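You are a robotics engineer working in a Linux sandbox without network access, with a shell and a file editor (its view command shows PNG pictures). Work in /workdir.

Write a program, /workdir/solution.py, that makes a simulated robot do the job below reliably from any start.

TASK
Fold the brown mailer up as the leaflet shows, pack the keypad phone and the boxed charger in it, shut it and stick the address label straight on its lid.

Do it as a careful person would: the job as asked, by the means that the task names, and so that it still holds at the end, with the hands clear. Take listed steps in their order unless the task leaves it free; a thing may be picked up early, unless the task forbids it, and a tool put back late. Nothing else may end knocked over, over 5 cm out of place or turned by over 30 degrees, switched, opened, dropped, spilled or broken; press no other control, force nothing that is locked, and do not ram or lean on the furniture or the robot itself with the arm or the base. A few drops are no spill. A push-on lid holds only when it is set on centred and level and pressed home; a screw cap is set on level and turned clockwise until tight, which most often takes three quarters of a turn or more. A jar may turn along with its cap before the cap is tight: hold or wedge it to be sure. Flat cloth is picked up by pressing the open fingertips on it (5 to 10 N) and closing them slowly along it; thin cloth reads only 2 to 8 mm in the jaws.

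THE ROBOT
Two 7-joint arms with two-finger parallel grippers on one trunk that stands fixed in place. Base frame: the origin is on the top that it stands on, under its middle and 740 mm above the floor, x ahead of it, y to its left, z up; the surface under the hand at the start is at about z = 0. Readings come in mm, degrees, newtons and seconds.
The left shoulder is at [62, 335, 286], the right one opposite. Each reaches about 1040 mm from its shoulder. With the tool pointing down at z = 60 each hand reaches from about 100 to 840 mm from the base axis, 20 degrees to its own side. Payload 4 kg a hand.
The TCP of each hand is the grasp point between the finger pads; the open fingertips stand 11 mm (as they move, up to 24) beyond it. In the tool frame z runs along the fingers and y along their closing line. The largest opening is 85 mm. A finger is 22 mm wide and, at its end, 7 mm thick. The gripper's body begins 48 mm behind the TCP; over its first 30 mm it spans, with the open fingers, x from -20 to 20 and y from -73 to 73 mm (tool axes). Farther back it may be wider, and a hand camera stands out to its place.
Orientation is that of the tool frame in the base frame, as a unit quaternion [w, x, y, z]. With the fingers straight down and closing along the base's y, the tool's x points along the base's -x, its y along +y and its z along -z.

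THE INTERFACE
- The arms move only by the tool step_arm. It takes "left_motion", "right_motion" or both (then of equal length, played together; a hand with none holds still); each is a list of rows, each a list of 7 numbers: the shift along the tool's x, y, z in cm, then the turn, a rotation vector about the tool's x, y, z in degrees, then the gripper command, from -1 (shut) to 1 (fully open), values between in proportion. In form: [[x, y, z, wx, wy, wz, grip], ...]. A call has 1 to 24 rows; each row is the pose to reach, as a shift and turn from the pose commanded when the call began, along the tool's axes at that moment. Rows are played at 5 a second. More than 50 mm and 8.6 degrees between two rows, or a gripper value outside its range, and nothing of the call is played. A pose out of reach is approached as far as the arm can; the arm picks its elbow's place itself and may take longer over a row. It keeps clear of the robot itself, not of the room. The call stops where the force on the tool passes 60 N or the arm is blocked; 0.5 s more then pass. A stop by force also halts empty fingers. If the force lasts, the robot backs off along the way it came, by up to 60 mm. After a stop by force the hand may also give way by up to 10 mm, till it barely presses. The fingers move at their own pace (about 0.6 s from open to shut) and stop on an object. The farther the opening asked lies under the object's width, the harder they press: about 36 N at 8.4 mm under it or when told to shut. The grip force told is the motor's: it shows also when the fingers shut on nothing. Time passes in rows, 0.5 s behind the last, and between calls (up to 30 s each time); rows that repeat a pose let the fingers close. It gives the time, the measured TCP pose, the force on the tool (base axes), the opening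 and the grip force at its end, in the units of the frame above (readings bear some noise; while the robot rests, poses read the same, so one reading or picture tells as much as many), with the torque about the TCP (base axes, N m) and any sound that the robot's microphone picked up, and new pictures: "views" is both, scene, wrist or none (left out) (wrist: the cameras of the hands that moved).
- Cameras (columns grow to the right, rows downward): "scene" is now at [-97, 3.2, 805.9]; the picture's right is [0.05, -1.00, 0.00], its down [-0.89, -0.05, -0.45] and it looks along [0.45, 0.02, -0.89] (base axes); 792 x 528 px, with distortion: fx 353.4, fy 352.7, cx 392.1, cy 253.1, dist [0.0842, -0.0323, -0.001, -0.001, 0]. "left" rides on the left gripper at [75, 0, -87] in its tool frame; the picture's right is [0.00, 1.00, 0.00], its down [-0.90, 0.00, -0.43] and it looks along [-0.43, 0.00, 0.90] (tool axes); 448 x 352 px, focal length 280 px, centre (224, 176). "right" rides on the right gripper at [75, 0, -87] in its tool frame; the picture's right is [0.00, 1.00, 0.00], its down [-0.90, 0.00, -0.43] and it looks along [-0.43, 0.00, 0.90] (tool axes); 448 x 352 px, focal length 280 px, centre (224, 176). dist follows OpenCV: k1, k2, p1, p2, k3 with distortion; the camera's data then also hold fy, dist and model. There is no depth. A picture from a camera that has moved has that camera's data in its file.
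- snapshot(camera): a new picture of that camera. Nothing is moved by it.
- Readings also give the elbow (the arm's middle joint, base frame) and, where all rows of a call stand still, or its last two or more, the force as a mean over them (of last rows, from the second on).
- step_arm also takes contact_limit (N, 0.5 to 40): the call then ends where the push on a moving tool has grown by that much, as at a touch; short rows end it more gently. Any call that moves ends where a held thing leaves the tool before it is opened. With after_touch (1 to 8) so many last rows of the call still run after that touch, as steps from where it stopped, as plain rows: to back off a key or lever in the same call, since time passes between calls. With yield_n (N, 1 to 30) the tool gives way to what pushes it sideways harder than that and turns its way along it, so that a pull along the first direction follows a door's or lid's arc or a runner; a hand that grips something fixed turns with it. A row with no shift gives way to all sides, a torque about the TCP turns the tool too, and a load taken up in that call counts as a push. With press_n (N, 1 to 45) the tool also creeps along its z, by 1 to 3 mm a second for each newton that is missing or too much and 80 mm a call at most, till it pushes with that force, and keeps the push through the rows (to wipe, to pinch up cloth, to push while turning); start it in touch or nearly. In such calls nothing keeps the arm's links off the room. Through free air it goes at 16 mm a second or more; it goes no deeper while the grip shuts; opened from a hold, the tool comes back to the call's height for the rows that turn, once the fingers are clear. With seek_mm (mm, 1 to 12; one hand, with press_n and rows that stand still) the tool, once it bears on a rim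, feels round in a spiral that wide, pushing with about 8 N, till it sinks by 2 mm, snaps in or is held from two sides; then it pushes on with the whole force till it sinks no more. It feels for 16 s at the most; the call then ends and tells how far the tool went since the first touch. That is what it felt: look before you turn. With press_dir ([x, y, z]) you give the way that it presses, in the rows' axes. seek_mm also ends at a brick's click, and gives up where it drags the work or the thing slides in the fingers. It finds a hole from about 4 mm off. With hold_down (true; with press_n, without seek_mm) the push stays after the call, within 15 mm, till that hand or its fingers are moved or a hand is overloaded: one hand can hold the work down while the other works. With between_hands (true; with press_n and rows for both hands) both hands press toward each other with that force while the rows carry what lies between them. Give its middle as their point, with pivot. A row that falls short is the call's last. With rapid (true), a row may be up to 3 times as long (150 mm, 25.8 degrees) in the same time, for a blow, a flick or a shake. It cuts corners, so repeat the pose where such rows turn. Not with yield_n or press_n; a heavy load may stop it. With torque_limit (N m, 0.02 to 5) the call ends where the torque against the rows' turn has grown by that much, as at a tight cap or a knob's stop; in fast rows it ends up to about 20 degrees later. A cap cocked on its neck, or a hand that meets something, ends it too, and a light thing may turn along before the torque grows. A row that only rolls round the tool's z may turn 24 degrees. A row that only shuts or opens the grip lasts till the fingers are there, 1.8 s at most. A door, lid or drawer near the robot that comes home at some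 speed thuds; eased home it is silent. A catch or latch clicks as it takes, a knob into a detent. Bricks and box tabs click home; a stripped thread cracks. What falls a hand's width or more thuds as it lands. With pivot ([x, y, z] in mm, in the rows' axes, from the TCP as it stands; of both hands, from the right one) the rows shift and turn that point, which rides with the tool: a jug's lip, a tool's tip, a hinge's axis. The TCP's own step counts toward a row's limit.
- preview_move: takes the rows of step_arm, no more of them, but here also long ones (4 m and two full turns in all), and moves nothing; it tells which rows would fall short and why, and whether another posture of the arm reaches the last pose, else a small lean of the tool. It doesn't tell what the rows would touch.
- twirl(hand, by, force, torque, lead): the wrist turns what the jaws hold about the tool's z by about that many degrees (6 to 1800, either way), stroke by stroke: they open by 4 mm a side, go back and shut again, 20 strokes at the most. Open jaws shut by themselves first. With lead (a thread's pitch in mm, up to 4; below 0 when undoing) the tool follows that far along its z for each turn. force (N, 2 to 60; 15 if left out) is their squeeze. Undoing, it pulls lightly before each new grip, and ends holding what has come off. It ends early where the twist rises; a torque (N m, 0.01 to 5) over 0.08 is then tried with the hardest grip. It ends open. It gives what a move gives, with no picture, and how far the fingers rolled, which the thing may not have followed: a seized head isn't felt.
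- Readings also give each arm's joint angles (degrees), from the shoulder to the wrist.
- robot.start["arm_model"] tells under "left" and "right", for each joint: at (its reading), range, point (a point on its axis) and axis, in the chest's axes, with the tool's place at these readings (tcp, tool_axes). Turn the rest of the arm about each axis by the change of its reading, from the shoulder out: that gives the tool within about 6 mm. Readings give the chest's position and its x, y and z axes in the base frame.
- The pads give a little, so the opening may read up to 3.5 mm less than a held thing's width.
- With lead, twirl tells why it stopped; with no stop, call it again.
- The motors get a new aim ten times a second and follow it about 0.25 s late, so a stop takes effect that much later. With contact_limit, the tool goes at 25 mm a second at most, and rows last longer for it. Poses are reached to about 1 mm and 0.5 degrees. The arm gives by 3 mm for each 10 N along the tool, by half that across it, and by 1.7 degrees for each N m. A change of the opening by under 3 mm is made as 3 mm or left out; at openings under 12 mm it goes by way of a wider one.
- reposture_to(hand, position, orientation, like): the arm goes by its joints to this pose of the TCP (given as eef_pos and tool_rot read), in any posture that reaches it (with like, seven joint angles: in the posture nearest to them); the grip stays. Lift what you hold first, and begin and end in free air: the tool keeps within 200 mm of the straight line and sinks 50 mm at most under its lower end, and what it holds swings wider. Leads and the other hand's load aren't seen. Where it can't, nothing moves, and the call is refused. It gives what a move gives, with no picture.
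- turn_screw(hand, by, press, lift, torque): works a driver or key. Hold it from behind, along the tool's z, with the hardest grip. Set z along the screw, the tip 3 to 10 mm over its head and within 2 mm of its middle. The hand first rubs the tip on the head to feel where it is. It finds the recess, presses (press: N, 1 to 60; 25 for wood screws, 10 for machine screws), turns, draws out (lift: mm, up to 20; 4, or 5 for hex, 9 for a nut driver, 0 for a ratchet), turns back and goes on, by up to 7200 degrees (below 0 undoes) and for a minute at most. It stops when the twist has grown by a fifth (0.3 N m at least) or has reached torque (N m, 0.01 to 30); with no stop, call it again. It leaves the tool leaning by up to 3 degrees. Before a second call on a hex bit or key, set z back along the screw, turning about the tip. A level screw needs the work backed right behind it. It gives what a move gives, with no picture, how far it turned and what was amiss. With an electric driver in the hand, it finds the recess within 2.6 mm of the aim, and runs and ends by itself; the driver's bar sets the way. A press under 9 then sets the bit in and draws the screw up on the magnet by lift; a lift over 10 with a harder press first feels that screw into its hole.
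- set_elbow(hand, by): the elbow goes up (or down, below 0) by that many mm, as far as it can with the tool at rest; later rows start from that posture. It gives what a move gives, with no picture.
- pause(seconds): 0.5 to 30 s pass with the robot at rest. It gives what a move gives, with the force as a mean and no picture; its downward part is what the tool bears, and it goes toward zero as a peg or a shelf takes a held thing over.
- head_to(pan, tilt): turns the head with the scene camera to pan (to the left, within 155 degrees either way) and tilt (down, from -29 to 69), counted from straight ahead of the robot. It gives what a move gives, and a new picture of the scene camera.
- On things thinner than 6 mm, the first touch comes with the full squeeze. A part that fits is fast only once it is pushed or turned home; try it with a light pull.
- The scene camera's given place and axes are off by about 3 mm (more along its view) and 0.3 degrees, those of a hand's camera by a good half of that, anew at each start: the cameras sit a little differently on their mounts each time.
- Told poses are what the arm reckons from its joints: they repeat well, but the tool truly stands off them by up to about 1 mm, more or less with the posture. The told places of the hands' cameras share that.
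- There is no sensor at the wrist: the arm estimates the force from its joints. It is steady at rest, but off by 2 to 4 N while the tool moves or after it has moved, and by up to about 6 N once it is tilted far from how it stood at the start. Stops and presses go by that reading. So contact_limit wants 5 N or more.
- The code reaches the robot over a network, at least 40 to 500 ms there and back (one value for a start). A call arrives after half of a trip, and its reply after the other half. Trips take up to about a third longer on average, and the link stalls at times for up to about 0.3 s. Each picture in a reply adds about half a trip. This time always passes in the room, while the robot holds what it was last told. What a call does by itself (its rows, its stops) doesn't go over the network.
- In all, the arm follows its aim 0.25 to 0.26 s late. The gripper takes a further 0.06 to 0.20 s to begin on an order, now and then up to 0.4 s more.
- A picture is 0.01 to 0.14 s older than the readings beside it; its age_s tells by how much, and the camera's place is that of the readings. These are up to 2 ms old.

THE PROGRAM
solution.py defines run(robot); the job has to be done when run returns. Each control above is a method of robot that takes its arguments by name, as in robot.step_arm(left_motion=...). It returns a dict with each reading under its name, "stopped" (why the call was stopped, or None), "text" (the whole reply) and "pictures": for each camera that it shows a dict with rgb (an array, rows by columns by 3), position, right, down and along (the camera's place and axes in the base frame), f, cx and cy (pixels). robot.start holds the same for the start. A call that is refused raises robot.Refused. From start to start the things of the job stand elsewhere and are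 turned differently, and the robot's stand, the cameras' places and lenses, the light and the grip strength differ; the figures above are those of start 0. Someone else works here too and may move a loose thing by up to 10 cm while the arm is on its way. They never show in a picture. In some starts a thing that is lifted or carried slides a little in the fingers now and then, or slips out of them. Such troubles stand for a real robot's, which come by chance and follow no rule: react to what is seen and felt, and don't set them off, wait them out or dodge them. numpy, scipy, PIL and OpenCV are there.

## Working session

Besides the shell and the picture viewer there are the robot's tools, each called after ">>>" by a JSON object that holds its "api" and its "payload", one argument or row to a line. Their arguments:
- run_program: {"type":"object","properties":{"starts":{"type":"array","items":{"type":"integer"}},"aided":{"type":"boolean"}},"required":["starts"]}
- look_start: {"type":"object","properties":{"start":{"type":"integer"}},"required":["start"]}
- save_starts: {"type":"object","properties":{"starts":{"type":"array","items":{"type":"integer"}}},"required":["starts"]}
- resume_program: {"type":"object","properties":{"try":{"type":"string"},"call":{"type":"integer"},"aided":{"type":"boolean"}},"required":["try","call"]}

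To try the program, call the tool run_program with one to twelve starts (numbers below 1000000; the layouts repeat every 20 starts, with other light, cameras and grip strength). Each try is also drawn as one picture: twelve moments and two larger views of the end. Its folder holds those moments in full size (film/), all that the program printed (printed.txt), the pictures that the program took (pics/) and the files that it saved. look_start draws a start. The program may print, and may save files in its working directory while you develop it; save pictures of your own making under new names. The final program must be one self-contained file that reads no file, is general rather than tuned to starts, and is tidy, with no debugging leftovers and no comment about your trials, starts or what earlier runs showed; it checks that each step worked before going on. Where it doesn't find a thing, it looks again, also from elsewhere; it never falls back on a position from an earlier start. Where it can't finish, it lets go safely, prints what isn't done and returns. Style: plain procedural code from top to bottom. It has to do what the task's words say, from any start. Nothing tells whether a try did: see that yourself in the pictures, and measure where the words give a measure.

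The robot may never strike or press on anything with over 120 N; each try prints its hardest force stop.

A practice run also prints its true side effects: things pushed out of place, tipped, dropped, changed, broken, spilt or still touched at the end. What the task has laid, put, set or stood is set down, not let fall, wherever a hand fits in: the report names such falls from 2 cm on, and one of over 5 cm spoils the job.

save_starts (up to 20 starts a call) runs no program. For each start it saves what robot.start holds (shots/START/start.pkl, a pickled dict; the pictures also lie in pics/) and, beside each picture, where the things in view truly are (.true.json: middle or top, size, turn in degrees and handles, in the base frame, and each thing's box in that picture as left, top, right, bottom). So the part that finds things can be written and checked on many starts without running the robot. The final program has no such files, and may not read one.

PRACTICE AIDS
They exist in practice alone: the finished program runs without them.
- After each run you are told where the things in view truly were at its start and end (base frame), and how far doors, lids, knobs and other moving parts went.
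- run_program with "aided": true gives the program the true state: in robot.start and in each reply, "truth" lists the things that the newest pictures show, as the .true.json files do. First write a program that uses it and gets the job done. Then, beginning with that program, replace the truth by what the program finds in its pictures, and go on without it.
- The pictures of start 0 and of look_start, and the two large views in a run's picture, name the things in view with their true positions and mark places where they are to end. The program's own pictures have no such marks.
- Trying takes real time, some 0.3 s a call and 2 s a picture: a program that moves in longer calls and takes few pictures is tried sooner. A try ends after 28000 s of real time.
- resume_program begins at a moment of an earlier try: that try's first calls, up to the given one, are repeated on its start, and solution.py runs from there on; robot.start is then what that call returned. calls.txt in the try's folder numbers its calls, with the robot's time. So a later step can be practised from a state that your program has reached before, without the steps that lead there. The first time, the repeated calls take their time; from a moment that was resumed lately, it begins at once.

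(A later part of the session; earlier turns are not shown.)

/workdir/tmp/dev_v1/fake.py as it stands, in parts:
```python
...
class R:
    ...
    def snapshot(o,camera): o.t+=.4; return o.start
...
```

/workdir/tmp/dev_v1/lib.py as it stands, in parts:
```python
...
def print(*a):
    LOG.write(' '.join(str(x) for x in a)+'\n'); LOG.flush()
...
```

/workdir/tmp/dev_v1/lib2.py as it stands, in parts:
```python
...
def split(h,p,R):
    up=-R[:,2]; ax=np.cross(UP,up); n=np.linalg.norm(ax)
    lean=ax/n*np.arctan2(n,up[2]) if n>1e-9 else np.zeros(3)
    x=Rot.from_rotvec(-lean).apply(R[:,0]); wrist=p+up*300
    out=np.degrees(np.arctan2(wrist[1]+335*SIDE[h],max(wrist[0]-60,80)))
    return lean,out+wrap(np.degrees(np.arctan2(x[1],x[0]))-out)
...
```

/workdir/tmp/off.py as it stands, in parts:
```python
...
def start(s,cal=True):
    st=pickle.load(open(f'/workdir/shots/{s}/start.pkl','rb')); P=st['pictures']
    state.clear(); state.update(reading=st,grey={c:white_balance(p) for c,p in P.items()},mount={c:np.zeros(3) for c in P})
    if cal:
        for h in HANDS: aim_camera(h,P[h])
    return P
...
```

```bash
cd /workdir && sed -n 1,523p dev/p4_fold.py
```

```text
# ------------------------------------------------- holding and sliding the card

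FRONT, BACK = -90, 90
WALL_REST = 80
ENDS = {"front wall": (-54, -1, 63), "flap": (221.4, 1, 57.6)}
ORIGINS, SLIDES, YAWS = grid((365, 15), (195, 345), 15), grid((365, 15), (255, 420), 15), np.arange(0, 360, 10)


def box(pose):
    """A pose in the mailer's frame, in the base frame."""
    return on(state["box"], pose)


def angle(panel):
    return state["folds"].get(panel, 0)


def hand_at(side):
    return "left" if side > 0 else "right"


def half_extent(direction, R):
    """How far the shut fingertips reach out from their middle in a direction."""
    return 11 * abs(direction @ R[:, 0]) + 6 * abs(direction @ R[:, 1])


def approach(goals):
    """Bring hands to poses in the mailer's frame, and look whether it still lies where it did."""
    if len(goals) == 1:
        make_way(*[(hand, [box(pose)]) for hand, pose in goals.items()][0])
    before = state["box"]
    travel({hand: box(pose) for hand, pose in goals.items()})
    locate(*goals)
    check(np.hypot(*vec(*before[:2]) - state["box"][:2]) < 15, "the mailer has moved")


def hold_pose(u, v, R, gap=0):
    return tips([u, v, 3 + gap + half_extent(UP, R)], R)


def hold(hand, u, v, R, newtons=35):
    """Press the card down on the table with the shut fingertips."""
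    touch = box(hold_pose(u, v, R))
    give = touch[1] @ np.diag([0.25, 0.25, 0.43]) @ touch[1].T @ -UP
    move({hand: [touch, shifted(touch, give * newtons)]}, mm=12)
    missing = newtons - force(hand)[2]
    if abs(missing) > 8:
        move({hand: [shifted(aim(hand), give * np.clip(missing, -15, 25))]}, mm=6)
    check(force(hand)[2] > newtons / 2, "the holding hand found no support")


def let_go(hand):
    move({hand: [shifted(aim(hand), UP * 26)]}, mm=13)


def end_grip(name, camera=0):
    return tips([0, ENDS[name][0], 28], tool(camera))


def way_off(grip):
    """The open hand's way off an upright end that a grip is on: up, and out past the flap of an upright lid."""
    out, dodge = np.sign(grip[0][1]), 26 if state["locked"] and angle("lid") > -12 else 6
    return [opened(shifted(grip, vec(0, out * v, z)), 38) for v, z in ((3, 0), (6, 44), (dodge, 54), (dodge, 68))]


def pinch(hand, grip):
    """Come down astride an upright end and shut the fingers on it."""
    move({hand: [box(pose) for pose in way_off(grip)[::-1] + [opened(grip, 38)]]}, mm=30)
    move({hand: [box(grip)]})
    check(1 < width(hand) < 6, "the fingers did not close on the card")


def release(hand, grip):
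    move({hand: [box(grip)]})
    move({hand: [box(opened(grip, 38))]})
    move({hand: [box(pose) for pose in way_off(grip)]}, mm=30)


def outline(folds):
    """Points round the card, with the room for fingers at its front."""
    points = np.concatenate([mailer((0, 0, 0), folds)[:, 24:].reshape(-1, 3), [(0, -66, 0)]])
    points = points[np.argsort(-np.linalg.norm(points, axis=1))]
    return points[np.unique(np.round(points / 30), axis=0, return_index=True)[1]]


def cheapest_way(tolls, start, goal):
    """The cost and the spots of the cheapest way between two spots, given the tolls at every yaw and origin."""
    cells = np.arange(tolls.size).reshape(len(YAWS), -1, len(set(SLIDES[:, 0])))
    steps = np.array([step for step in product((-1, 0, 1), repeat=3) if any(step)])
    onward = np.array([np.roll(cells, step, (0, 1, 2))[:, 1:-1, 1:-1].ravel() for step in steps])
    costs = tolls.ravel()[onward] * np.linalg.norm(steps * [2, 1, 1], axis=1)[:, None]
    graph = csr_array((costs.ravel(), (np.resize(cells[:, 1:-1, 1:-1], onward.size), onward.ravel())), (tolls.size,) * 2)
    first, last = (abs(wrap(YAWS - spot[2])).argmin() * len(SLIDES) + np.hypot(*(SLIDES[:, :2] - spot[:2]).T).argmin()
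                   for spot in (start, goal))
    totals, toward = dijkstra(graph, indices=last, return_predecessors=True)
    way = [first]
    while toward[way[-1]] >= 0:
        way.append(toward[way[-1]])
    return totals[first], [(*SLIDES[cell % len(SLIDES), :2], YAWS[cell // len(SLIDES)]) for cell in way[1:-1]] + [goal]


def plan_slide(goal, points, handle):
    """The hand, its camera's side and the row of spots through which the mailer slides best to a goal."""
    def rooms(points, stances, solids):
        return np.array([room_at(SLIDES, yaw, points, stances, solids) for yaw in YAWS])

    start, options = state["box"], []
    card, things = (rooms(points, [], solids) for solids in (furniture(), loose_solids()))
    for hand, camera in product(HANDS, (0, 180)):
        poses = end_grip(handle, camera), way_off(end_grip(handle, camera))[-1]
        arm = rooms(poses[0][0][None], [{hand: poses[0]}], furniture())
        tolls = 8 + np.maximum(0, 30 - np.minimum(card, arm)) ** 2 + np.clip(20 - things, 0, 30) ** 2 / 10 + 1e5 * (arm < -15)
        cost, spots = cheapest_way(tolls, start, goal)
        ends = min(clearance({hand: on(spot, pose)}, furniture()) for spot in (start, goal) for pose in poses)
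        rolls = abs(wrap(start[2] + camera)) + abs(wrap(goal[2] + camera))
        options.append((cost + max(0, 15 - ends) ** 2 * 20 + rolls / 2, hand, camera, spots))
    return min(options)[1:]


def slide(goal, fingertips):
    """Take the mailer by an upright end and slide it to a spot, clearing the way and the place for the fingertips."""
    handle, points = "front wall" if "front wall" in state["folds"] else "flap", outline(state["folds"])
    hand, camera, spots = plan_slide(goal, points, handle)
    make_room(np.concatenate([placed(spot, points) for spot in spots] + [placed(goal, fingertips)]))
    grip = end_grip(handle, camera)
    make_way(hand, [box(grip)] + [on(spot, grip) for spot in spots])
    approach({hand: way_off(grip)[-1]})
    pinch(hand, grip)
    state["load"] = "mailer"
    move({hand: [on(spot, shifted(grip, UP)) for spot in spots]}, mm=30, degrees=4)
    state.update(box=goal, load=None)
    release(hand, grip)
    locate(hand)


def arrange(yaw, stances, other_room=lambda origins, yaw: 99):
    """Unless the mailer lies near a yaw with room for the card and the hands' stances, slide it to where it does."""
    def room(origins, yaw):
        return np.minimum(room_at(origins, yaw, points, stances, furniture()), other_room(origins, yaw))

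    points, options = outline(state["folds"]), []
    fingertips = [pose[0] for stance in stances for pose in stance.values()]
    for swerve in range(-40, 31, 10):
        fixed, things = room(ORIGINS, yaw + swerve), room_at(ORIGINS, yaw + swerve, points, stances, loose_solids())
        score = np.minimum(fixed, 30) + 0.15 * np.clip(things, -20, 25) - abs(swerve) / 5
        score -= np.linalg.norm(ORIGINS - [400, 0, 0], axis=1) / 40
        options.append((score.max(), fixed[score.argmax()], (*ORIGINS[score.argmax(), :2], yaw + swerve)))
    _, best, goal = max(options)
    swerve = wrap(state["box"][2] - yaw)
    if -45 < swerve < 35 and room(vec([*state["box"][:2], 0]), yaw + swerve) > min(15, best - 8):
        make_room(placed(state["box"], np.r_[points, fingertips]))
    else:
        slide(goal, fingertips)


# ------------------------------------------------------- the ends and the lid

def pusher(hinge, out, degrees, length, overlap, R, opening=0, y=0):
    """The pose in which a fingertip bears on the outside of a panel that stands at an angle."""
    c, s = cos_sin(degrees)
    along, normal, finger = out * c + UP * s, out * s - UP * c, -R[:, 2]
    edge = hinge + along * length + normal * 1.5
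    if finger @ normal < 0:
        across = unit(out - finger * (out @ finger))
        point = edge - finger * overlap + across * half_extent(across, R)
    else:
        point = edge - along * overlap + normal * half_extent(normal, R)
    point[2] = max(point[2], 1.5 + half_extent(UP, R))
    return tips(point, R, opening, y)


def on_edge(hinge, out, degrees, radius, R):
    """The pose in which the fingertips' inner corner is on an arc round a crease."""
    c, s = cos_sin(degrees)
    return tips(hinge * [1, 1, 0] + out * (half_extent(out, R) + radius * c) + UP * (radius * s - 2 + half_extent(UP, R)), R)


def peel(hand, hinge, out, length, R):
    """Lift a flat panel by the friction on its edge, till its crease takes a set. Tells whether the edge held."""
    def at(degrees, squeeze):
        return box(on_edge(hinge, out, degrees, length - squeeze, R))

    def push():
        return (force(hand) - slack) @ yawed(state["box"][2]) @ out

    move({hand: [shifted(at(0, -12), UP * 25), shifted(at(0, -9), UP * 4), at(0, -9)]}, mm=25)
    slack = force(hand)
    move({hand: [at(0, -1), at(0, 8), at(0, 8)]}, mm=12)
    squeeze = 8 + np.clip((15 - push()) / 2.3, -2, 6)
    move({hand: [at(degrees, squeeze) for degrees in range(0, 51, 5)]}, mm=7)
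    held = push() > 6
    move({hand: [at(50, -20)]}, mm=15)
    return held


def scoop(hand, hinge, out, length, R, last, overlap=12, dwell=6):
    """Get under a panel that is off the table, push it over to an angle and let the crease set."""
    clear = hinge + out * (length + 24)
    way = [raised(tips(clear, R), aim(hand)[0][2]), tips(clear + UP * (2 + half_extent(UP, R)), R)]
    way += [pusher(hinge, out, a, length, overlap, R) for a in [*range(10, last - 5, 15), last]]
    move({hand: [box(pose) for pose in way]})
    pause(dwell)
    move({hand: [box(pusher(hinge, out, a, length, overlap, R)) for a in np.linspace(last, last / 2, 5)[1:]]})


def plan_end(name):
    """Choose hands, places and leans for raising an end panel wherever the blank lies."""
    v, way, length = ENDS[name]
    out, options = vec(0, way, 0), []
    for u in (-62, -28, 28, 62):
        hinge = vec(u, v, 1.5)
        holds = [(u, v - 78 * way, tool(camera, 32 * cos_sin(toward)[0], -32 * way * cos_sin(toward)[1]))
                 for toward in (20, 55, 90, 125, 160) for camera in range(0, 360, 30)]
        holding = stacked([box(hold_pose(*h)) for h in holds])
        coming = {hand: clearance({hand: (holding[0][0] + UP * 85, holding[1][0])}, furniture()) for hand in HANDS}
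        for worker, camera, lean in product(HANDS, (FRONT, BACK, 0, 180), (0, 20)):
            upright, leaning = tool(camera), tool(camera, 0, lean * way)
            work = [on_edge(hinge, out, 0, length + 12, upright), on_edge(hinge, out, 50, length - 10, upright)]
            work += [pusher(hinge, out, a, length, 12, leaning) for a in (50, 141)]
            work.append(tips(hinge + out * (length + 24), leaning))
            poses = {worker: stacked(map(box, work), 1), OTHER[worker]: holding}
            room = np.minimum(clearance(poses, furniture() + loose_solids()).min(0), coming[OTHER[worker]])
            rolls = abs(wrap(camera + state["box"][2])) + np.degrees(np.arccos(holding[1][0, :, 0, 0]))
            score = np.minimum(room, 25) - rolls / 20
            options.append((score.max(), worker, hinge, upright, leaning, holds[score.argmax()]))
    return max(options, key=lambda option: option[0])


def raise_end(name):
    """Stand up the front wall or the tuck flap, while the other hand holds the blank down."""
    if name in state["folds"]:
        return
    _, worker, hinge, upright, leaning, holding = plan_end(name)
    holder, out, length = OTHER[worker], vec(0, ENDS[name][1], 0), ENDS[name][2]
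    approach({holder: hold_pose(*holding, gap=15), worker: shifted(on_edge(hinge, out, 0, length + 15, upright), UP * 45)})
    hold(holder, *holding)
    check(any(peel(worker, hinge, out, length, upright) for _ in range(3)), f"the {name} did not come up")
    state["pending"] = [{name: WALL_REST}]
    scoop(worker, hinge, out, length, leaning, 141)
    let_go(holder)
    move({worker: [raised(aim(worker), 120)]})
    confirm(worker)


def raise_first_end():
    if not state["folds"]:
        raise_end(max(ENDS, key=lambda name: plan_end(name)[0]))


def raise_second_end():
    """Lay the blank with its lid to the left, and raise the end that still lies flat."""
    stances = [{"left": pusher(vec(0, 54, 1.5), vec(0, 1, 0), 0, 195, 0, tool(0, 0, 25))},
               {"left": end_grip("flap"), "right": hold_pose(0, -12, tool(0))}]
    for name, (v, way, length) in ENDS.items():
        hinge, out, hand, R = vec(-28, v, 1.5), vec(0, way, 0), hand_at(way), tool(0, 0, 10 * way)
        if name not in state["folds"]:
            stances += [{hand: pose, OTHER[hand]: hold_pose(-28, v - 78 * way, tool(-60 * way, 0, -32 * way))} for pose in (
                tips(hinge + out * (length + 24), R), pusher(hinge, out, 141, length, 12, R))]
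    arrange(0, stances)
    for name in ENDS:
        raise_end(name)


def raise_lid():
    """Lift the lid by its tuck flap till the back wall's crease sets, then push it up from below."""
    def lifted(degrees):
        c, s = cos_sin(degrees)
        R = tool(0, 0, -degrees / 2.5)
        return box(tips(hinge + vec(0, c, s) * 167.4 - R[:, 2] * 26.5, R))

    if "back wall" in state["folds"]:
        return
    hinge, out, holding = vec(0, 54, 1.5), vec(0, 1, 0), (0, -12, tool(0))
    approach({"right": hold_pose(*holding, gap=15), "left": way_off(end_grip("flap"))[-1]})
    pinch("left", end_grip("flap"))
    hold("right", *holding, 25)
    move({"left": [lifted(a) for a in (10, 20, 30, 40, 40, 40, 40, 30, 18)]})
    check(width("left") > 1, "the flap slipped")
    move({"left": [opened(lifted(18), 36), shifted(opened(lifted(18), 36), UP * 50)]})
    move({"left": [box(tips([0, 262, 115], tool(0, 0, 25)))]})
    state["pending"] = [{"back wall": 32}]
    scoop("left", hinge, out, 169, tool(0, 0, 25), 70, overlap=14, dwell=3)
    let_go("right")
    move({"left": [box(tips([0, 250, 170], tool(0, 0, 10)))]})
    confirm(*HANDS)


def fold_back_wall():
    """Push lid and back wall over from behind, so that they spring back to upright."""
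    if angle("back wall") > 60:
        return
    holding, R, hinge, out = (185, 15, tool(FRONT, 25)), tool(FRONT, -12), vec(-25, 54, 1.5), vec(0, 1, 0)
    behind, low = pusher(hinge, out, 25, 190, 22, R), pusher(hinge, out, 134, 168, 116, R)
    over = [pusher(hinge, out, a, 168, 22, R) for a in (35, 50, 65, 80, 95, 110, 125, 135)]
    folded_over = outline({**state["folds"], "back wall": 152})
    arrange(90, [{"left": hold_pose(*holding), "right": pose} for pose in (behind, high(behind), low, over[-1])],
            lambda origins, yaw: room_at(origins, yaw, folded_over, [], furniture()))
    approach({"left": hold_pose(*holding, gap=15), "right": behind})
    hold("left", *holding, 30)
    state["pending"] = [{"back wall": 90, ("back ear", 1): -19, ("back ear", -1): -19}]
    move({"right": [box(pose) for pose in over + [low, shifted(low, vec(0, -9, -25))]]}, mm=25)
    pause(10)
    back = [pusher(hinge, out, a, 168, 22, R) for a in (130, 110, 95, 82, 70)]
    move({"right": [box(pose) for pose in [low, *back, tips([hinge[0], 130, 215], R)]]}, mm=35)
    let_go("left")
    confirm(*HANDS)


# ------------------------------------------------------------------ the sides

def front_grip(side, z=28):
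    """The grip on the front wall that leaves room for work on one side."""
    return tips([-32 * side, -54, z], tool(90 + 90 * side, -20 * side))


def tilted_grip(side):
    """That grip leaned so that the wall's crease is slack, and lifted so that a side comes off the table."""
    hinge = vec(-32 * side, -54, 1.5)
    relaxed = swung(front_grip(side), hinge, [1, 0, 0], 16)
    return relaxed, shifted(swung(relaxed, hinge, [0, 1, 0], -3 * side), UP * 24)


def ear_pusher(side, end, degrees, R):
    """The pose in which the fingertips bear on an ear (end: -1 front, 1 back) folded in by an angle."""
    c, s = cos_sin(WALL_REST if end > 0 else 90)
    upward, inward, outward = vec(0, end * c, s), vec(0, -end * s, c), vec(side, 0, 0)
    c, s = cos_sin(degrees)
    along, normal = outward * c + inward * s, outward * s - inward * c
    return tips(vec(94.8 * side, 54 * end, 1.5) + upward * (11 + half_extent(UP, R)) + along * 34
                + normal * (1.5 + half_extent(normal, R)), R)


def side_view(side):
    return tips([200 * side, 8, 100], tool(FRONT, 0, 15))


def look_at_side(side):
    """Stand the working hand beside the mailer, and make sure from there that the pending fold has set."""
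    fly({hand_at(side): [box(side_view(side))]})
    confirm(*HANDS)
    check(np.hypot(*(aim(hand_at(-side))[0] - box(front_grip(side))[0])[:2]) < 9, "the front wall slid in the fingers")


def fold_ear(side, end):
    hand, name = hand_at(side), ("back ear" if end > 0 else "front ear", side)
    R = tool(FRONT, 48 * side, -8) if end > 0 else tool(FRONT, 12 * side, 0)
    state["folds"][name] = min(0, angle(name))
    behind = 14 - 0.8 * angle(name)
    start = shifted(ear_pusher(side, end, 0, R), vec(0, behind * end, 0))
    outside = shifted(start, vec(45 * side, 0, 5))
    beside = shifted(outside, vec(0, -(61 + behind) * end, 15))
    fly({hand: [box(beside)]})
    state["pending"] = [{name: 90}]
    way = [outside, start] + [ear_pusher(side, end, a, R) for a in range(0, 161, 20)]
    move({hand: [box(pose) for pose in way]}, mm=25)
    pause(4)
    move({hand: [box(ear_pusher(side, end, a, R)) for a in (135, 110, 85)] + [box(beside)]}, mm=25)
    look_at_side(side)


def roller(side, rise, bend, lean, opening=0):
    """The pose in which the inner finger bears on an inner wall, bent by an angle against the risen outer wall."""
    out, R = vec(side, 0, 0), tool(FRONT, lean * side, -16)
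    hinge = vec(98.2 * side, -15, 1.5) + (out * cos_sin(rise)[0] + UP * cos_sin(rise)[1]) * 63.1
    return pusher(hinge, out, rise + bend, 67, 18, R, opening, y=opening / 2 * np.sign(R[:, 1] @ -out))


def astride(side, inner, outer, z, lean=0):
    """The pose with the pads at these distances from the mailer's middle, or leaned out about the outer one."""
    R, opening = tool(FRONT, lean * side, -16), outer - inner
    return tips([outer * side, -8 - z / 10, z], R, opening, y=opening / 2 * np.sign(R[0, 1] * side))


def side_folds(side, *angles):
    return {(name, side): degrees for name, degrees in zip(("outer", "top", "inner"), angles)}


def raise_side(side):
    """Lift the mailer a little, put a finger under a side wall and push that up till its creases set."""
    hand, holder, (relaxed, lifted) = hand_at(side), hand_at(-side), tilted_grip(side)
    under = tips([223 * side, -4, 7], tool(FRONT, 35 * side))
    fly({hand: [box(shifted(under, vec(35 * side, 0, z))) for z in (40, 0)]})
    move({holder: [box(pose) for pose in (front_grip(side), relaxed, lifted)]}, mm=10, degrees=5)
    check(width(holder) > 1, "the front wall slipped")
    move({hand: [box(under)]}, mm=15)
    move({holder: [box(pose) for pose in (relaxed, front_grip(side), front_grip(side, z=20))]}, mm=10, degrees=5)
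    state["pending"] = [side_folds(side, 37)]
    steps = (4, 20, 35), (14, 26, 35), (28, 32, 35), (42, 38, 30), (58, 42, 22)
    move({hand: [box(roller(side, *step)) for step in steps]}, mm=20)
    pause(2)
    move({hand: [box(pose) for pose in (roller(side, 40, 30, 22), tips([250 * side, 0, 100], tool(FRONT, 22 * side)))]}, mm=30)
    look_at_side(side)


def nudge_back_wall(side):
    """Push the lid's wing from behind till the back wall is nearly upright, yet the wing still clears the side wall."""
    hand, R = hand_at(side), tool(FRONT, 20 * side)
    fly({hand: [box(tips([u * side, v, 128], R)) for u, v in ((215, 60), (200, 140), (112, 140))]})
    move({hand: [box(tips([112 * side, v, 128], R)) for v in (85, 71, 71, 110)]}, mm=18)
    fly({hand: [box(tips([u * side, v, 128], R)) for u, v in ((200, 125), (215, 60))]})
    state["folds"]["back wall"] = 86


def doubt_side(side):
    """Leave it to the next look to tell whether a side wall is flat, raised, half rolled or rolled."""
    state["folds"].update(side_folds(side, 37, 0, 0))
    state["pending"] = [side_folds(side, *angles) for angles in ((0, 0, 0), (50, 52, 48), (90, 82, 98))]


def straddle(side, *steps, mm=6):
    move({hand_at(side): [box(astride(side, *step)) for step in steps]}, mm=mm, may_stop=True)


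def roll_side(side):
    """Raise an outer wall over the ears and roll its inner wall down, till both stand between the fingers."""
    hand, risen, bent = hand_at(side), angle(("outer", side)), angle(("inner", side))
    doubt_side(side)
    if risen > 75:
        return straddle(side, (76, 108, 100), (76, 108, 15), mm=15)
    if bent > 30:
        straddle(side, (80, 165, 115, 30), (80, 165, 42, 30), (45, 130, 48, 30), (18, 103, 55, 30), (41, 103, 55, 30), mm=15)
        straddle(side, (47, 103, 55))
    else:
        fly({hand: [box(tips([250 * side, -8, z], tool(FRONT, 25 * side))) for z in (110, 35)]})
        steps = (20, 15, 25), (32, 25, 25), (46, 35, 25), (60, 40, 20), (72, 42, 14, 20), (84, 44, 7, 40), (93, 48, 0, 62)
        move({hand: [box(roller(side, *step)) for step in steps]}, mm=25)
        move({hand: [box(roller(side, 93, bend, 0, 62)) for bend in (66, 82)]}, mm=10)
        straddle(side, (53, 113, 60))
    straddle(side, (54, 104, 50), (59, 102, 39), (66, 101, 29), (72, 100, 11), (78, 100, 15), (84, 100, 19))


def lock_side(side):
    """Squeeze a rolled side wall till its tabs stand over their slots, and push it down till they click home."""
    hand, tabs_home = hand_at(side), 2 * len(state["locked"])
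    straddle(side, (92.2, 97.2, 19))
    for z in (24, 28, 32, 32):
        if width(hand) > 11:
            straddle(side, (94.7, 94.7, z))
            pause(1.5)
    if width(hand) < 11:
        straddle(side, *[(94.7 - aim(hand)[2] / 2, 94.7 + aim(hand)[2] / 2, z) for z in (-2, -2, 10)], mm=4)
    straddle(side, (82, 108, 14))
    straddle(side, (82, 108, 85), mm=30)
    look_at_side(side)
    for depth in (53, 47):
        if depth == 53 or state["clicks"] < tabs_home + 2:
            move({hand: [box(astride(side, 95, 95, z)) for z in (95, 73)]})
            move({hand: [box(astride(side, 95, 95, depth))]}, mm=5)
            move({hand: [box(astride(side, 95, 95, 95))]}, mm=20)
    if state["clicks"] <= tabs_home:
        doubt_side(side)
        raise Trouble("the side wall's tabs did not click home")
    state["locked"].append(side)
    state["folds"].update({"front wall": 90, "back wall": 88})


def wing_pusher(side, u, ahead, opening):
    """The pose in which the front finger's pad is so far ahead of the upright lid, at the height of its wings."""
    c, s = cos_sin(WALL_REST + 3)
    R = turn([1, 0, 0], WALL_REST + 3 - 90) @ tool(90 - 90 * side, 55 * side)
    return tips(vec(u * side, 54, 1.5) + vec(0, c, s) * 112 + vec(0, -s, c) * (ahead - opening / 2), R, opening)


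def fold_wing(side):
    """Sweep a lid wing forward and in, and squeeze it against the lid till its crease sets."""
    hand = hand_at(side)
    if ("wing", side) in state["folds"]:
        return
    travel({hand: box(wing_pusher(side, 175, -25, 0))})
    steps = (124, -25, 0), (124, 0, 0), (122, 22, 25), (114, 36, 48), (100, 39, 51), (84, 36, 47), (70, 31, 42), (56, 24, 36)
    move({hand: [box(wing_pusher(side, *step)) for step in steps]}, mm=12)
    move({hand: [box(wing_pusher(side, 55, 11.5, 13))]}, mm=3, may_stop=True)
    pause(4)
    squeezed = width(hand) < 19
    move({hand: [box(wing_pusher(side, *step)) for step in ((58, 26, 46), (80, 34, 56), (175, 34, 56))]}, mm=25)
    check(squeezed, "the wing stood on edge between the fingers")
    state["pending"] = [{("wing", side): 95}]
    confirm(*HANDS)


def bend_lid_back(side):
    """Push the lid back by the edge of its flap, out of the way of the packing."""
    hand, R = hand_at(side), tool(90 - 90 * side, 15 * side)
    travel({hand: box(tips([170 * side, -5, 200], R))})
    state["pending"] = [{"lid": -23}]
    fly({hand: [box(tips([40 * side, -5, z], R)) for z in (200, 160)]})
    move({hand: [box(tips([40 * side, v, 166], R)) for v in (20, 105)]}, mm=15)
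    pause(4)
    move({hand: [box(tips([40 * side, 30, z], R)) for z in (166, 220)]}, mm=25)
    confirm(*HANDS)


def fold_side(side):
    """With one hand holding the front wall, fold a side's ears, its wall and its lid wing."""
    hand, holder = hand_at(side), hand_at(-side)
    work = [tips([u * side, v, z], tool(FRONT, lean * side)) for u, v, z, lean in (
        (258, -4, 7, 35), (175, -75, 20, 12), (173, 100, 20, 48), (175, 0, 40, 48), (200, 140, 128, 20), (250, 0, 110, 25),
        (60, -45, 20, 12), (125, -75, 20, 12))]
    work += [high(astride(side, 95, 95, 95)), astride(side, 60, 120, 100), astride(side, 90, 100, 10), roller(side, 4, 20, 35)]
    work += [wing_pusher(side, *step) for step in ((175, -25, 0), (124, -25, 0), (122, 22, 25), (56, 24, 44))]
    work += [side_view(side), high(wing_pusher(side, 175, -25, 0)), tips([40 * side, 0, 220], tool(90 - 90 * side, 15 * side))]
    held = [front_grip(side, z=20), high(way_off(front_grip(side))[-1]), tilted_grip(side)[1]]
    arrange(90, [{hand: pose} for pose in work] + [{holder: pose} for pose in held])
    approach({holder: way_off(front_grip(side))[-1], hand: side_view(side)})
    pinch(holder, front_grip(side))
    move({holder: [box(front_grip(side, z=19))]}, mm=5)
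    state["folds"]["front wall"] = 90
    locate(*HANDS)
    if angle(("outer", side)) < 20:
        fold_ear(side, -1)
        fold_ear(side, 1)
        raise_side(side)
    if side not in state["locked"]:
        if not state["locked"]:
            nudge_back_wall(side)
        roll_side(side)
        lock_side(side)
    fold_wing(side)
    if ("wing", -side) in state["folds"] and angle("lid") > -12:
        bend_lid_back(side)
    release(holder, front_grip(side))
```

```bash
cd /workdir && python3 - <<'E'
L=[l.split() for l in open('/workdir/runs/076_start1054/calls.txt')]
ab={'step_arm':'s','snapshot':'P','pause':'w','reposture_to':'R','set_elbow':'E'}
prev=0;out=[]
for n,t,_,c in L:
    t=float(t); out.append((int(n),t,ab[c],t-prev)); prev=t
for i in list(range(0,180,20))+list(range(460,580,20)):
    print(out[i][0],round(out[i][1]),' '.join(f"{c}{d:.1f}" if c!='P' else 'P' for n,t,c,d in out[i:i+20]))
E
cat dev/p5_pack.py
```

```text
1 0 P P P R9.7 R9.0 s1.8 P P P P P P P P P P P P R9.4 R4.8
21 57 s1.1 P P P s1.9 s0.9 s1.3 s1.3 s2.9 s1.2 s3.3 w6.7 s1.6 s1.2 s1.0 P P s11.2 R4.7 s1.0
41 103 R4.9 s1.5 P P s2.3 s1.5 s3.4 s0.9 s1.3 s1.7 P P s1.7 s1.1 s1.1 s1.2 R2.4 R4.8 s1.5 P
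61 131 P P s1.9 s0.9 s1.3 s1.3 s2.9 s1.1 s3.8 w6.7 s1.5 s1.2 s1.1 P P s2.1 R1.8 s1.6 R2.4 s1.0
81 166 s1.0 R8.0 s1.1 P P P s2.3 s1.3 s1.3 s2.5 s1.7 s1.4 s1.5 s2.0 E4.4 s0.9 E3.8 s1.6 s0.9 s1.5
101 204 s1.0 s1.2 s2.9 R15.1 s1.2 s1.0 P P P s2.3 s0.9 s1.2 s1.1 P P P s2.9 s1.3 s1.3 s2.7
121 243 s1.7 s1.5 s1.3 s3.3 w3.7 s2.3 s1.1 s1.4 P P P s14.3 R3.7 s1.1 P s1.5 s2.3 s1.4 s1.2 s0.9
141 286 s1.5 R4.8 s1.3 R1.2 s1.9 s1.3 s1.2 s3.7 R6.4 s1.1 P s1.5 s2.3 s1.5 s1.1 s1.5 s1.1 s1.2 s2.0 s1.1
161 325 s2.0 s2.1 s1.9 s1.2 R3.6 s1.4 P P s2.3 s1.5 s5.6 s3.1 s2.5 s1.0 s1.3 s1.7 P P s1.2 R2.1
461 882 R3.6 s1.1 P s1.6 s2.3 s1.4 s1.1 s1.4 s1.1 s1.3 s2.7 s1.2 s1.5 s1.2 R5.4 s1.1 P s1.5 s2.3 s1.4
481 913 s1.1 s1.5 s2.0 s1.1 s1.2 P P s2.1 s4.3 s1.3 s1.9 P s1.4 s1.5 s1.2 R2.1 s1.2 R4.8 s1.6 R1.4
501 945 P P P s2.5 s4.5 s1.5 s1.1 s1.4 s1.6 s1.5 s1.3 s1.6 s1.6 s1.2 s1.2 s1.4 s1.6 s1.1 s3.3 w28.8
521 1005 s2.8 s2.2 w14.7 s2.7 s1.7 s1.5 P P P R6.4 P R4.0 s1.5 s3.5 s1.3 s0.9 s1.0 s0.9 s0.9 s1.2
541 1053 s1.9 s1.1 s0.9 s1.2 s0.9 s0.9 s0.9 R4.5 s0.9 P P P s1.2 s4.2 s3.1 s2.5 s1.7 R4.6 s1.5 P
561 1085 P s3.4 s2.8 s2.7 s3.4 s2.7 s2.7 s3.3 s2.7 s2.7 s1.3 P P s5.9 s1.5 s0.9


# -------------------------------------------------------------------- packing

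FLIPS = {"phone": (0, 180), "charger": (0, 90, 180, 270)}
LEANS = 0, -20, 20, -35, 35


def grip_on(name, flip=0, lean=0, play=0):
    """A grip in a thing's own frame: the phone across its width near one end, the charger across its middle."""
    point, R = (vec(-30, 0, 8), tool(0)) if name == "phone" else (vec(0, 0, 10), tool(90))
    span = SIZES[name][0 if name == "charger" and flip % 180 == 0 else 1]
    return on((0, 0, flip), tips(point, turn(R[:, 1], lean) @ R, min(85, span + play)))


def hover(name, flip, lean):
    """The pose, behind a grip, from which the open hand's camera shows the thing."""
    wide = grip_on(name, flip, lean, 17)
    return shifted(wide, wide[1] @ vec(20 if name == "phone" else 0, 0, -100))


def best_grip(name, hands=("left",), flips=(0, 180), leans=(0,)):
    """The room for the best grip on a loose thing, and its hand, flip and lean. Grips that have failed count less."""
    top = mailer((0, 0, 0), state["folds"])[..., 2].max()
    solids = furniture() + loose_solids(but=name)
    solids.append(block((*placed(state["box"], [0, 30, 0])[:2], state["box"][2]), (200, 180, top)))
    options, bias = [], np.clip(4 + state[name][1] / 25, -10, 10)
    for hand, flip, lean in product(hands, flips, leans):
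        pose, above = on(state[name], grip_on(name, flip, lean)), on(state[name], hover(name, flip, lean))
        balks = sum(tried == hand and np.linalg.norm(p - pose[0]) < 25 and angle_between(R, pose[1]) < 80
                    for tried, (p, R, _) in state["balked"])
        room = clearance({hand: stacked([pose, high(pose), above, high(above)])}, solids).min() - 25 * balks
        score = min(3 * room, room, 20) - 8 * balks - abs(lean) / 5 - abs(wrap(azimuth(pose) - 45)) / 25 + HANDS[hand] * bias
        options.append((score, room, hand, flip, lean))
    return max(options)[1:]


def find_loose(name):
    if name not in state:
        seek(name, placed(state["mat"], [-140, 300, 0]))


def pick(name, hand, flip, lean):
    """Look at a thing from close above, grip it and lift it."""
    wide, snug = grip_on(name, flip, lean, 17), grip_on(name, flip, lean)
    state["balked"].append((hand, on(state[name], snug)))
    make_way(hand, [on(state[name], wide)])
    travel({hand: on(state[name], hover(name, flip, lean))})
    before = state.pop(name)
    spot = find(name, look(hand), before, (30, 30)) or find(name, look(OTHER[hand], "scene"), before, (8, 8))
    check(spot, f"the {name} is not where it was")
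    spot = (*spot[:2], before[2] + wrap(spot[2] - before[2], 180))
    check(abs(spot[2] - before[2]) < 25, f"the {name} has turned")
    move({hand: [on(spot, shifted(wide, -wide[1][:, 2] * 40))]}, mm=30)
    move({hand: [on(spot, wide)]}, mm=8, contact_limit=12)
    grip = opened(on(spot, snug), snug[2] - 7)
    move({hand: [grip]})
    check(abs(width(hand) - snug[2]) < 4, f"the fingers did not close on the {name}")
    state["balked"].clear()
    state.update(load=name, source=(hand, grip))
    move({hand: [shifted(grip, UP * 30)]}, mm=15)


def still_gripped():
    hand, grip = state["source"]
    return width(hand) > grip[2] + 3


def set_down(hand, way, play, early=9):
    """Lower what a hand carries along a way till it touches, so much early at most, and open the fingers by some play."""
    check(still_gripped(), f"the {state['load']} slipped")
    move({hand: [opened(pose, aim(hand)[2]) for pose in (*way[:-1], shifted(way[-1], -UP))]},
         mm=8, contact_limit=8, may_stop=True)
    check(aim(hand)[0][2] < way[-1][0][2] + early, f"the {state['load']} met something on its way down")
    state["load"] = None
    move({hand: [opened(aim(hand), min(85, width(hand) + play))]})


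def put(hand, grip):
    """Stand what a hand carries on the table; it may have slid down in the fingers."""
    travel({hand: opened(shifted(grip, UP * 30), aim(hand)[2])})
    set_down(hand, [grip], 14, early=22)
    move({hand: [raised(aim(hand), 100)]}, mm=25)


def gap_to(points, origins, yaw, name):
    """How far a thing at each of many origins would lie from the nearest of some points."""
    offsets = (points @ yawed(yaw) - (origins @ yawed(yaw))[:, None])[..., :2]
    return (abs(offsets) - vec(*SIZES[name][:2]) / 2).max(2).min(1)


def park(name, keep_clear):
    """Move a loose thing clear of some points, if possible to where it can stay till the left hand takes it."""
    _, hand, flip, lean = best_grip(name, HANDS, FLIPS[name], LEANS)
    grip, origins, options = grip_on(name, flip, lean), grid((370, 200), (220, 440), 20), []
    origins = origins[within(state["mat"], origins)[:, 0] > -380]
    solids, footprint = furniture() + loose_solids(but=name), grid((0, 0), (56, 42), 14)
    keep_clear = np.unique(np.round(keep_clear[:, :2] / 10), axis=0) @ np.eye(2, 3) * 10
    workplace = keep_clear if len(state["locked"]) == 2 else placed((410, 45, 90), outline({}))
    for yaw in range(0, 360, 30):
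        room = room_at(origins, yaw, footprint, [{hand: grip}, {hand: high(grip)}], solids)
        later = [room_at(origins, yaw, footprint, [{"left": grip_on(name, way)}], solids) for way in (0, 180)]
        gap = gap_to(keep_clear, origins, yaw, name)
        score = 20 * np.minimum(room - 4, 0) + 8 * np.minimum(gap - 25, 0)
        score += np.minimum(room, 25) + 1.5 * np.clip(np.max(later, axis=0), -15, 25)
        score += np.minimum(np.minimum(gap, gap_to(workplace, origins, yaw, name)), 65) + np.minimum(origins[:, 1], 500) / 20
        score -= np.linalg.norm(origins[:, :2] - state[name][:2], axis=1) / 60 + abs(wrap(yaw - state[name][2])) / 40
        options.append((score.max(), (*origins[score.argmax(), :2], yaw)))
    spot = max(options)[1]
    pick(name, hand, flip, lean)
    make_way(hand, [on(spot, grip)])
    put(hand, on(spot, grip))
    state[name] = spot


def make_room(points):
    """Put the phone and the charger aside where they lie near any of these points."""
    for name in SIZES:
        if name not in state["packed"]:
            find_loose(name)
            if distance(points * [1, 1, 0], [block(state[name], SIZES[name])]).min() < 15:
                park(name, points)


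def lies_inside(name):
    """Whether a thing was last seen flat within the mailer's walls."""
    a, b = SIZES[name][0] / 2, SIZES[name][1] / 2
    corners = within(state["box"], placed(state[name], [(*corner, 0) for corner in oblong(-a, a, -b, b)]))
    return (abs(corners[:, :2]) < (95, 58)).all()


def fetch(name):
    """Take a thing in the left hand, from above."""
    if best_grip(name)[0] < 3:
        park(name, placed(state["box"], grid((0, 30), (150, 150), 30)))
    make_way("left", [box(grip_on("phone")), box(grip_on("charger", 180))])
    pick(name, *best_grip(name)[1:])


def look_inside(name):
    spot = find({"phone": "packed phone"}.get(name, name), look("left"), state["box"], (48, 48))
    check(spot, f"the {name} does not show in the mailer")
    state[name] = spot
    check(lies_inside(name), f"the {name} is not inside the mailer")


def pack_phone():
    """Lay the phone in the mailer and push it against the back wall."""
    find_loose("phone")
    if not lies_inside("phone"):
        fetch("phone")
        down = opened(swung(shifted(grip_on("phone"), vec(0, 1, 3.5)), vec(56, 0, 3), [0, 1, 0], 8), aim("left")[2])
        funnel = [shifted(raised(down, 130), vec(0, v, z)) for v, z in ((-38, -10), (-22, -32), (0, -48))]
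        approach({"left": shifted(funnel[0], vec(150, 0, 10))})
        move({"left": [box(pose) for pose in funnel]})
        set_down("left", [box(down)], 5)
        move({"left": [box(opened(pose, 52)) for pose in funnel[::-1]]}, mm=20)
    state.pop("phone", None)
    travel({"left": box(tips([0, -37, 110], tool(FRONT)))})
    look_inside("phone")
    u, v, _ = within(state["box"], [*state["phone"][:2], 0])
    if v < 24:
        move({"left": [box(tips([u, -37, z], tool(FRONT, 0, 11))) for z in (75, 9)]}, mm=15)
        move({"left": [box(tips([u, -3.5, 9], tool(FRONT)))]}, mm=6)
        move({"left": [box(tips([u, v, z], tool(FRONT))) for v, z in ((-15, 12), (-15, 80), (-37, 110))]}, mm=25)
        look_inside("phone")
    check(within(state["box"], [*state["phone"][:2], 0])[1] > 21, "the phone leaves no room for the charger")
    state["packed"].append("phone")


def pack_charger():
    """Lay the charger in the mailer, in front of the phone."""
    find_loose("charger")
    if not lies_inside("charger"):
        fetch("charger")
        down = opened(shifted(grip_on("charger", 180), vec(0, -22.5, 3.5)), aim("left")[2])
        way = [shifted(down, vec(0, v, z)) for v, z in ((2, 96), (2, 66), (2, 48), (-4, 26), (-4, 11), (0, 3), (0, 0))]
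        approach({"left": shifted(way[0], vec(150, -15, 0))})
        move({"left": [box(pose) for pose in way[:2]]})
        set_down("left", [box(pose) for pose in way[2:]], 9)
        move({"left": [raised(aim("left"), 130)]}, mm=20)
        look_inside("charger")
    state["packed"].append("charger")


# ------------------------------------------------------------------- shutting

def closer(lid, flap, lean, behind=35, opening=None):
    """The pose with one fingertip on the lid, so far behind its front edge, and the other on the tuck flap.

    lid is the lid's angle from upright and flap the tuck flap's angle against it."""
    (c, s), (cf, sf), R = cos_sin(lid), cos_sin(lid + flap), tool(0, 0, -lean)
    corner = vec(-25, 54, 64.6) + vec(0, -s, c) * 104.4
    on_lid = corner - vec(0, -s, c) * behind + vec(0, c, s) * 1.5
    forward = R[:, 1] * -np.sign(R[1, 1])
    if opening is None:
        opening = ((corner - on_lid) @ vec(0, cf, sf) + 1.5) / (forward @ vec(0, cf, sf))
    return tips(on_lid + forward * opening / 2, R, opening)


RIM_HOLD = tips([99.7, -5, 66], tool(FRONT, 35))
BEHIND_LID = shifted(closer(-28, 82, -22, 22, 85), vec(0, 12, 0))


def arrange_for_packing():
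    """Bring the mailer to where it can be packed, shut and labelled."""
    def label_room(origins, yaw):
        return np.max([lay[0] for lay in label_lays(origins, yaw, picks)], axis=0) + max(0, 30 - picks[0][0])

    picks = label_picks()
    stances = [{"left": pose} for pose in (grip_on("phone"), high(grip_on("phone")), tips([150, -37, 110], tool(FRONT)))]
    stances += [{"left": RIM_HOLD, "right": pose}
                for pose in (BEHIND_LID, high(BEHIND_LID), closer(43, 82, -32, 50), closer(77, 117, 24, 50))]
    arrange(90, stances, label_room)


def tuck_lid():
    """Bring the lid down with one finger, while the other bends the tuck flap in behind the front wall."""
    way = [closer(lid, 82, lean, behind, 85) for lid, lean, behind in
           ((-15, -22, 25), (0, -22, 30), (15, -24, 37), (30, -27, 44), (43, -32, 50))]
    move({"right": [box(pose) for pose in [BEHIND_LID, *way, closer(43, 82, -32, 50, 65)]]}, mm=15)
    for flap, lean in ((82, -17), (100, -12), (117, -8)):
        move({"right": [box(closer(43, flap, lean, 50))]}, mm=10, degrees=4)
    for lid, lean in ((56, 5), (68, 16), (77, 24)):
        move({"right": [box(closer(lid, 117, lean, 50))]}, mm=5)
    for lid, lean, behind, opening in ((79, 12, 50, 60), (81, 0, 48, 64), (86, -10, 40, 55), (92, -10, 25, 40)):
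        move({"right": [box(closer(lid, 90, lean, behind, opening))]}, mm=6)
    move({"right": [shifted(aim("right"), -UP * 8)]}, mm=3)
    move({"right": [box(tips([-25, -42, 125], tool(0)))]}, mm=20)


def doubt_lid():
    """Leave it to the next look to tell whether the lid is open, ajar, down with its flap outside, or shut."""
    state["folds"]["lid"] = -23
    state["pending"] = [{"lid": lid, "flap": flap} for lid, flap in ((15, 89), (40, 89), (60, 89), (76, 89), (85, 45), (90, 89))]


def shut():
    """Tuck the lid in and press it home till it stays."""
    approach({"left": shifted(RIM_HOLD, vec(12, 0, 20)), "right": shifted(BEHIND_LID, vec(0, 20, 70))})
    move({"left": [box(RIM_HOLD), box(shifted(RIM_HOLD, vec(-3, 0, -12)))]}, mm=6)
    tucked = angle("lid") > 68
    doubt_lid()
    if not tucked:
        tuck_lid()
    move({"right": [box(tips([-25, -42, z], tool(0))) for z in (125, 100)]})
    for seconds in (28, 14):
        move({"right": [box(tips([-25, -42, z], tool(0))) for z in (62, 50)]}, mm=4)
        pause(seconds)
        move({"right": [box(tips([-25, -42, 78], tool(0)))]}, mm=3)
    move({"right": [box(tips([-25, -42, 130], tool(0)))]}, mm=15)
    move({"left": [box(shifted(RIM_HOLD, vec(50, 0, 40)))]}, mm=20)
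    confirm(*HANDS)
```

```bash
cd /workdir && cat > solution.py <<'E'
def run(robot):
    print(robot.start["text"][:1800])
    robot.snapshot(camera="scene")
E
echo ok
```

```text
ok
```

>>> {"api": "resume_program", "payload": {
  "try": "076_start1054",
  "call": 94,
  "aided": true
}}

```text
start 1054: the program ran to its end; ended at 190 s after 1 calls; force stops 0; side effects: post box is still touched; picture: runs/077_start1054/film.png
truly, at the start (base frame, mm): brown mailer middle [274.0, -85.0, 2.0], turned -14.0 degrees; keypad phone middle [138.0, 168.0, 8.0], turned -103.0 degrees; brown mailer inside top [275.0, -81.0, 3.0], turned -14.0 degrees; boxed charger middle [465.0, 278.0, 12.0], turned 69.0 degrees; address label middle [422.0, -348.0, 75.0], turned -77.0 degrees; brown mailer right lid wing middle [423.0, 52.0, 2.0], turned to 0.0 degrees (shut 90.0, open 0.0); brown mailer tuck flap middle [336.0, 157.0, 2.0], turned to -0.0 degrees (shut 90.0, open 0.0); brown mailer lid middle [316.0, 79.0, 2.0], turned to -0.0 degrees (shut 90.0, open 0.0); brown mailer right back ear middle [410.0, -33.0, 2.0], turned to 0.0 degrees (shut 90.0, open 0.0); brown mailer back wall middle [296.0, -2.0, 2.0], turned to -0.0 degrees (shut 90.0, open 0.0); brown mailer right wall top middle [434.0, -126.0, 2.0], turned to 0.0 degrees (shut 90.0, open 0.0); brown mailer right front ear middle [369.0, -196.0, 2.0], turned to -0.0 degrees (shut 90.0, open 0.0); label feeder middle [458.0, -340.0, 38.0], turned -77.0 degrees; brown mailer right inner wall middle [467.0, -135.0, 2.0], turned to 0.0 degrees (shut 90.0, open 0.0); brown mailer right outer wall middle [400.0, -118.0, 2.0], turned to -0.0 degrees (shut 90.0, open 0.0); leaflet middle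 [641.0, 315.0, 133.0], turned -90.0 degrees
truly, at the end (base frame, mm): brown mailer middle [399.0, -47.0, 2.0], turned 11.0 degrees; keypad phone middle [138.0, 168.0, 8.0], turned -103.0 degrees; brown mailer inside top [398.0, -43.0, 3.0], turned 11.0 degrees; boxed charger middle [465.0, 278.0, 12.0], turned 69.0 degrees; address label middle [422.0, -348.0, 75.0], turned -77.0 degrees; brown mailer front wall middle [410.0, -104.0, 32.0], turned to 81.4 degrees (shut 90.0, open 0.0); brown mailer tuck flap middle [358.0, 168.0, 61.0], turned to 78.4 degrees (shut 90.0, open 0.0); brown mailer lid middle [367.0, 118.0, 23.0], turned to 0.4 degrees (shut 90.0, open 0.0); brown mailer back wall middle [383.0, 37.0, 7.0], turned to 10.5 degrees (shut 90.0, open 0.0); brown mailer left front ear middle [293.0, -127.0, 31.0], turned to -0.6 degrees (shut 90.0, open 0.0); brown mailer left outer wall middle [271.0, -71.0, 2.0], turned to 0.1 degrees (shut 90.0, open 0.0); brown mailer right outer wall middle [526.0, -23.0, 2.0], turned to 0.0 degrees (shut 90.0, open 0.0); brown mailer left lid wing middle [259.0, 97.0, 23.0], turned to 0.0 degrees (shut 90.0, open 0.0); brown mailer right lid wing middle [476.0, 138.0, 23.0], turned to 0.6 degrees (shut 90.0, open 0.0); brown mailer left back ear middle [266.0, 13.0, 7.0], turned to 0.1 degrees (shut 90.0, open 0.0); brown mailer right back ear middle [500.0, 57.0, 7.0], turned to 0.4 degrees (shut 90.0, open 0.0)
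truly, parts that move: brown mailer right lid wing turns from 90 (shut) to 0 (open) degrees: 0 at the start, 0 to 0.6 on the way, 0.6 at the end; brown mailer tuck flap turns from 90 (shut) to 0 (open) degrees: -0 at the start, -0 to 140.9 on the way, 78.4 at the end; brown mailer lid turns from 90 (shut) to 0 (open) degrees: -0 at the start, -0 to 3.2 on the way, 0.4 at the end; brown mailer right back ear turns from 90 (shut) to 0 (open) degrees: 0 at the start, 0 to 0.4 on the way, 0.4 at the end; brown mailer back wall turns from 90 (shut) to 0 (open) degrees: -0 at the start, -0.1 to 16 on the way, 10.5 at the end; brown mailer right wall top turns from 90 (shut) to 0 (open) degrees: 0 at the start, 0 to 0 on the way, 0 at the end; brown mailer right front ear turns from 90 (shut) to 0 (open) degrees: -0 at the start, -9.7 to 0.2 on the way, -0.6 at the end; brown mailer right inner wall turns from 90 (shut) to 0 (open) degrees: 0 at the start, 0 to 0 on the way, -0 at the end
time: 189.8
left_eef_pos: [349.1, 204.0, 30.6]
left_tool_rot: [0.207, 0.975, 0.081, 0.023]
left_force: [1.0, -1.0, -1.1]
left_wrist_torque: [0.1, 0.22, 0.1]
left_width: 0.0
left_gripper_force: 27.6
left_joint angles: [-30.5, 45.4, -42.9, 139.7, -71.2, -5.7, 60.7]
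left_elbow: [312.0, 487.0, 584.0]
right_eef_pos: [398.9, -58.9, 26.7]
right_tool_rot: [-0.002, 0.996, 0.092, 0.001]
right_force: [-1.0, -1.7, 3.5]
right_wrist_torque: [0.1, -0.15, -0.05]
right_width: 0.0
right_gripper_force: 27.7
right_joint angles: [38.5, 40.3, 0.2, 109.0, -0.5, 30.5, -27.4]
right_elbow: [277.1, -165.0, 607.1]
left joints allow a turn about the tool's z of: [270.0, -250.0]
the left upper arm leant on something, up to 40 N
chest position: [0.1, -0.1, 285.8]
chest axes: [[1.0, 0.0, 0.0002], [0.0, 1.0, 0.0004], [-0.0002, -0.0004, 1.0]]
head pan, tilt: [-5.0, 64.1]
hardest press of base, trunk or arm so far: 39 N
stops so far: 1
stopped in row 6 (left hand): the arm was blocked (upper arm on something outside); the commanded pose is now the measured one
```

```bash
cd /workdir && cp tmp/final_v2.py solution.py
```

```text
(no output)
```

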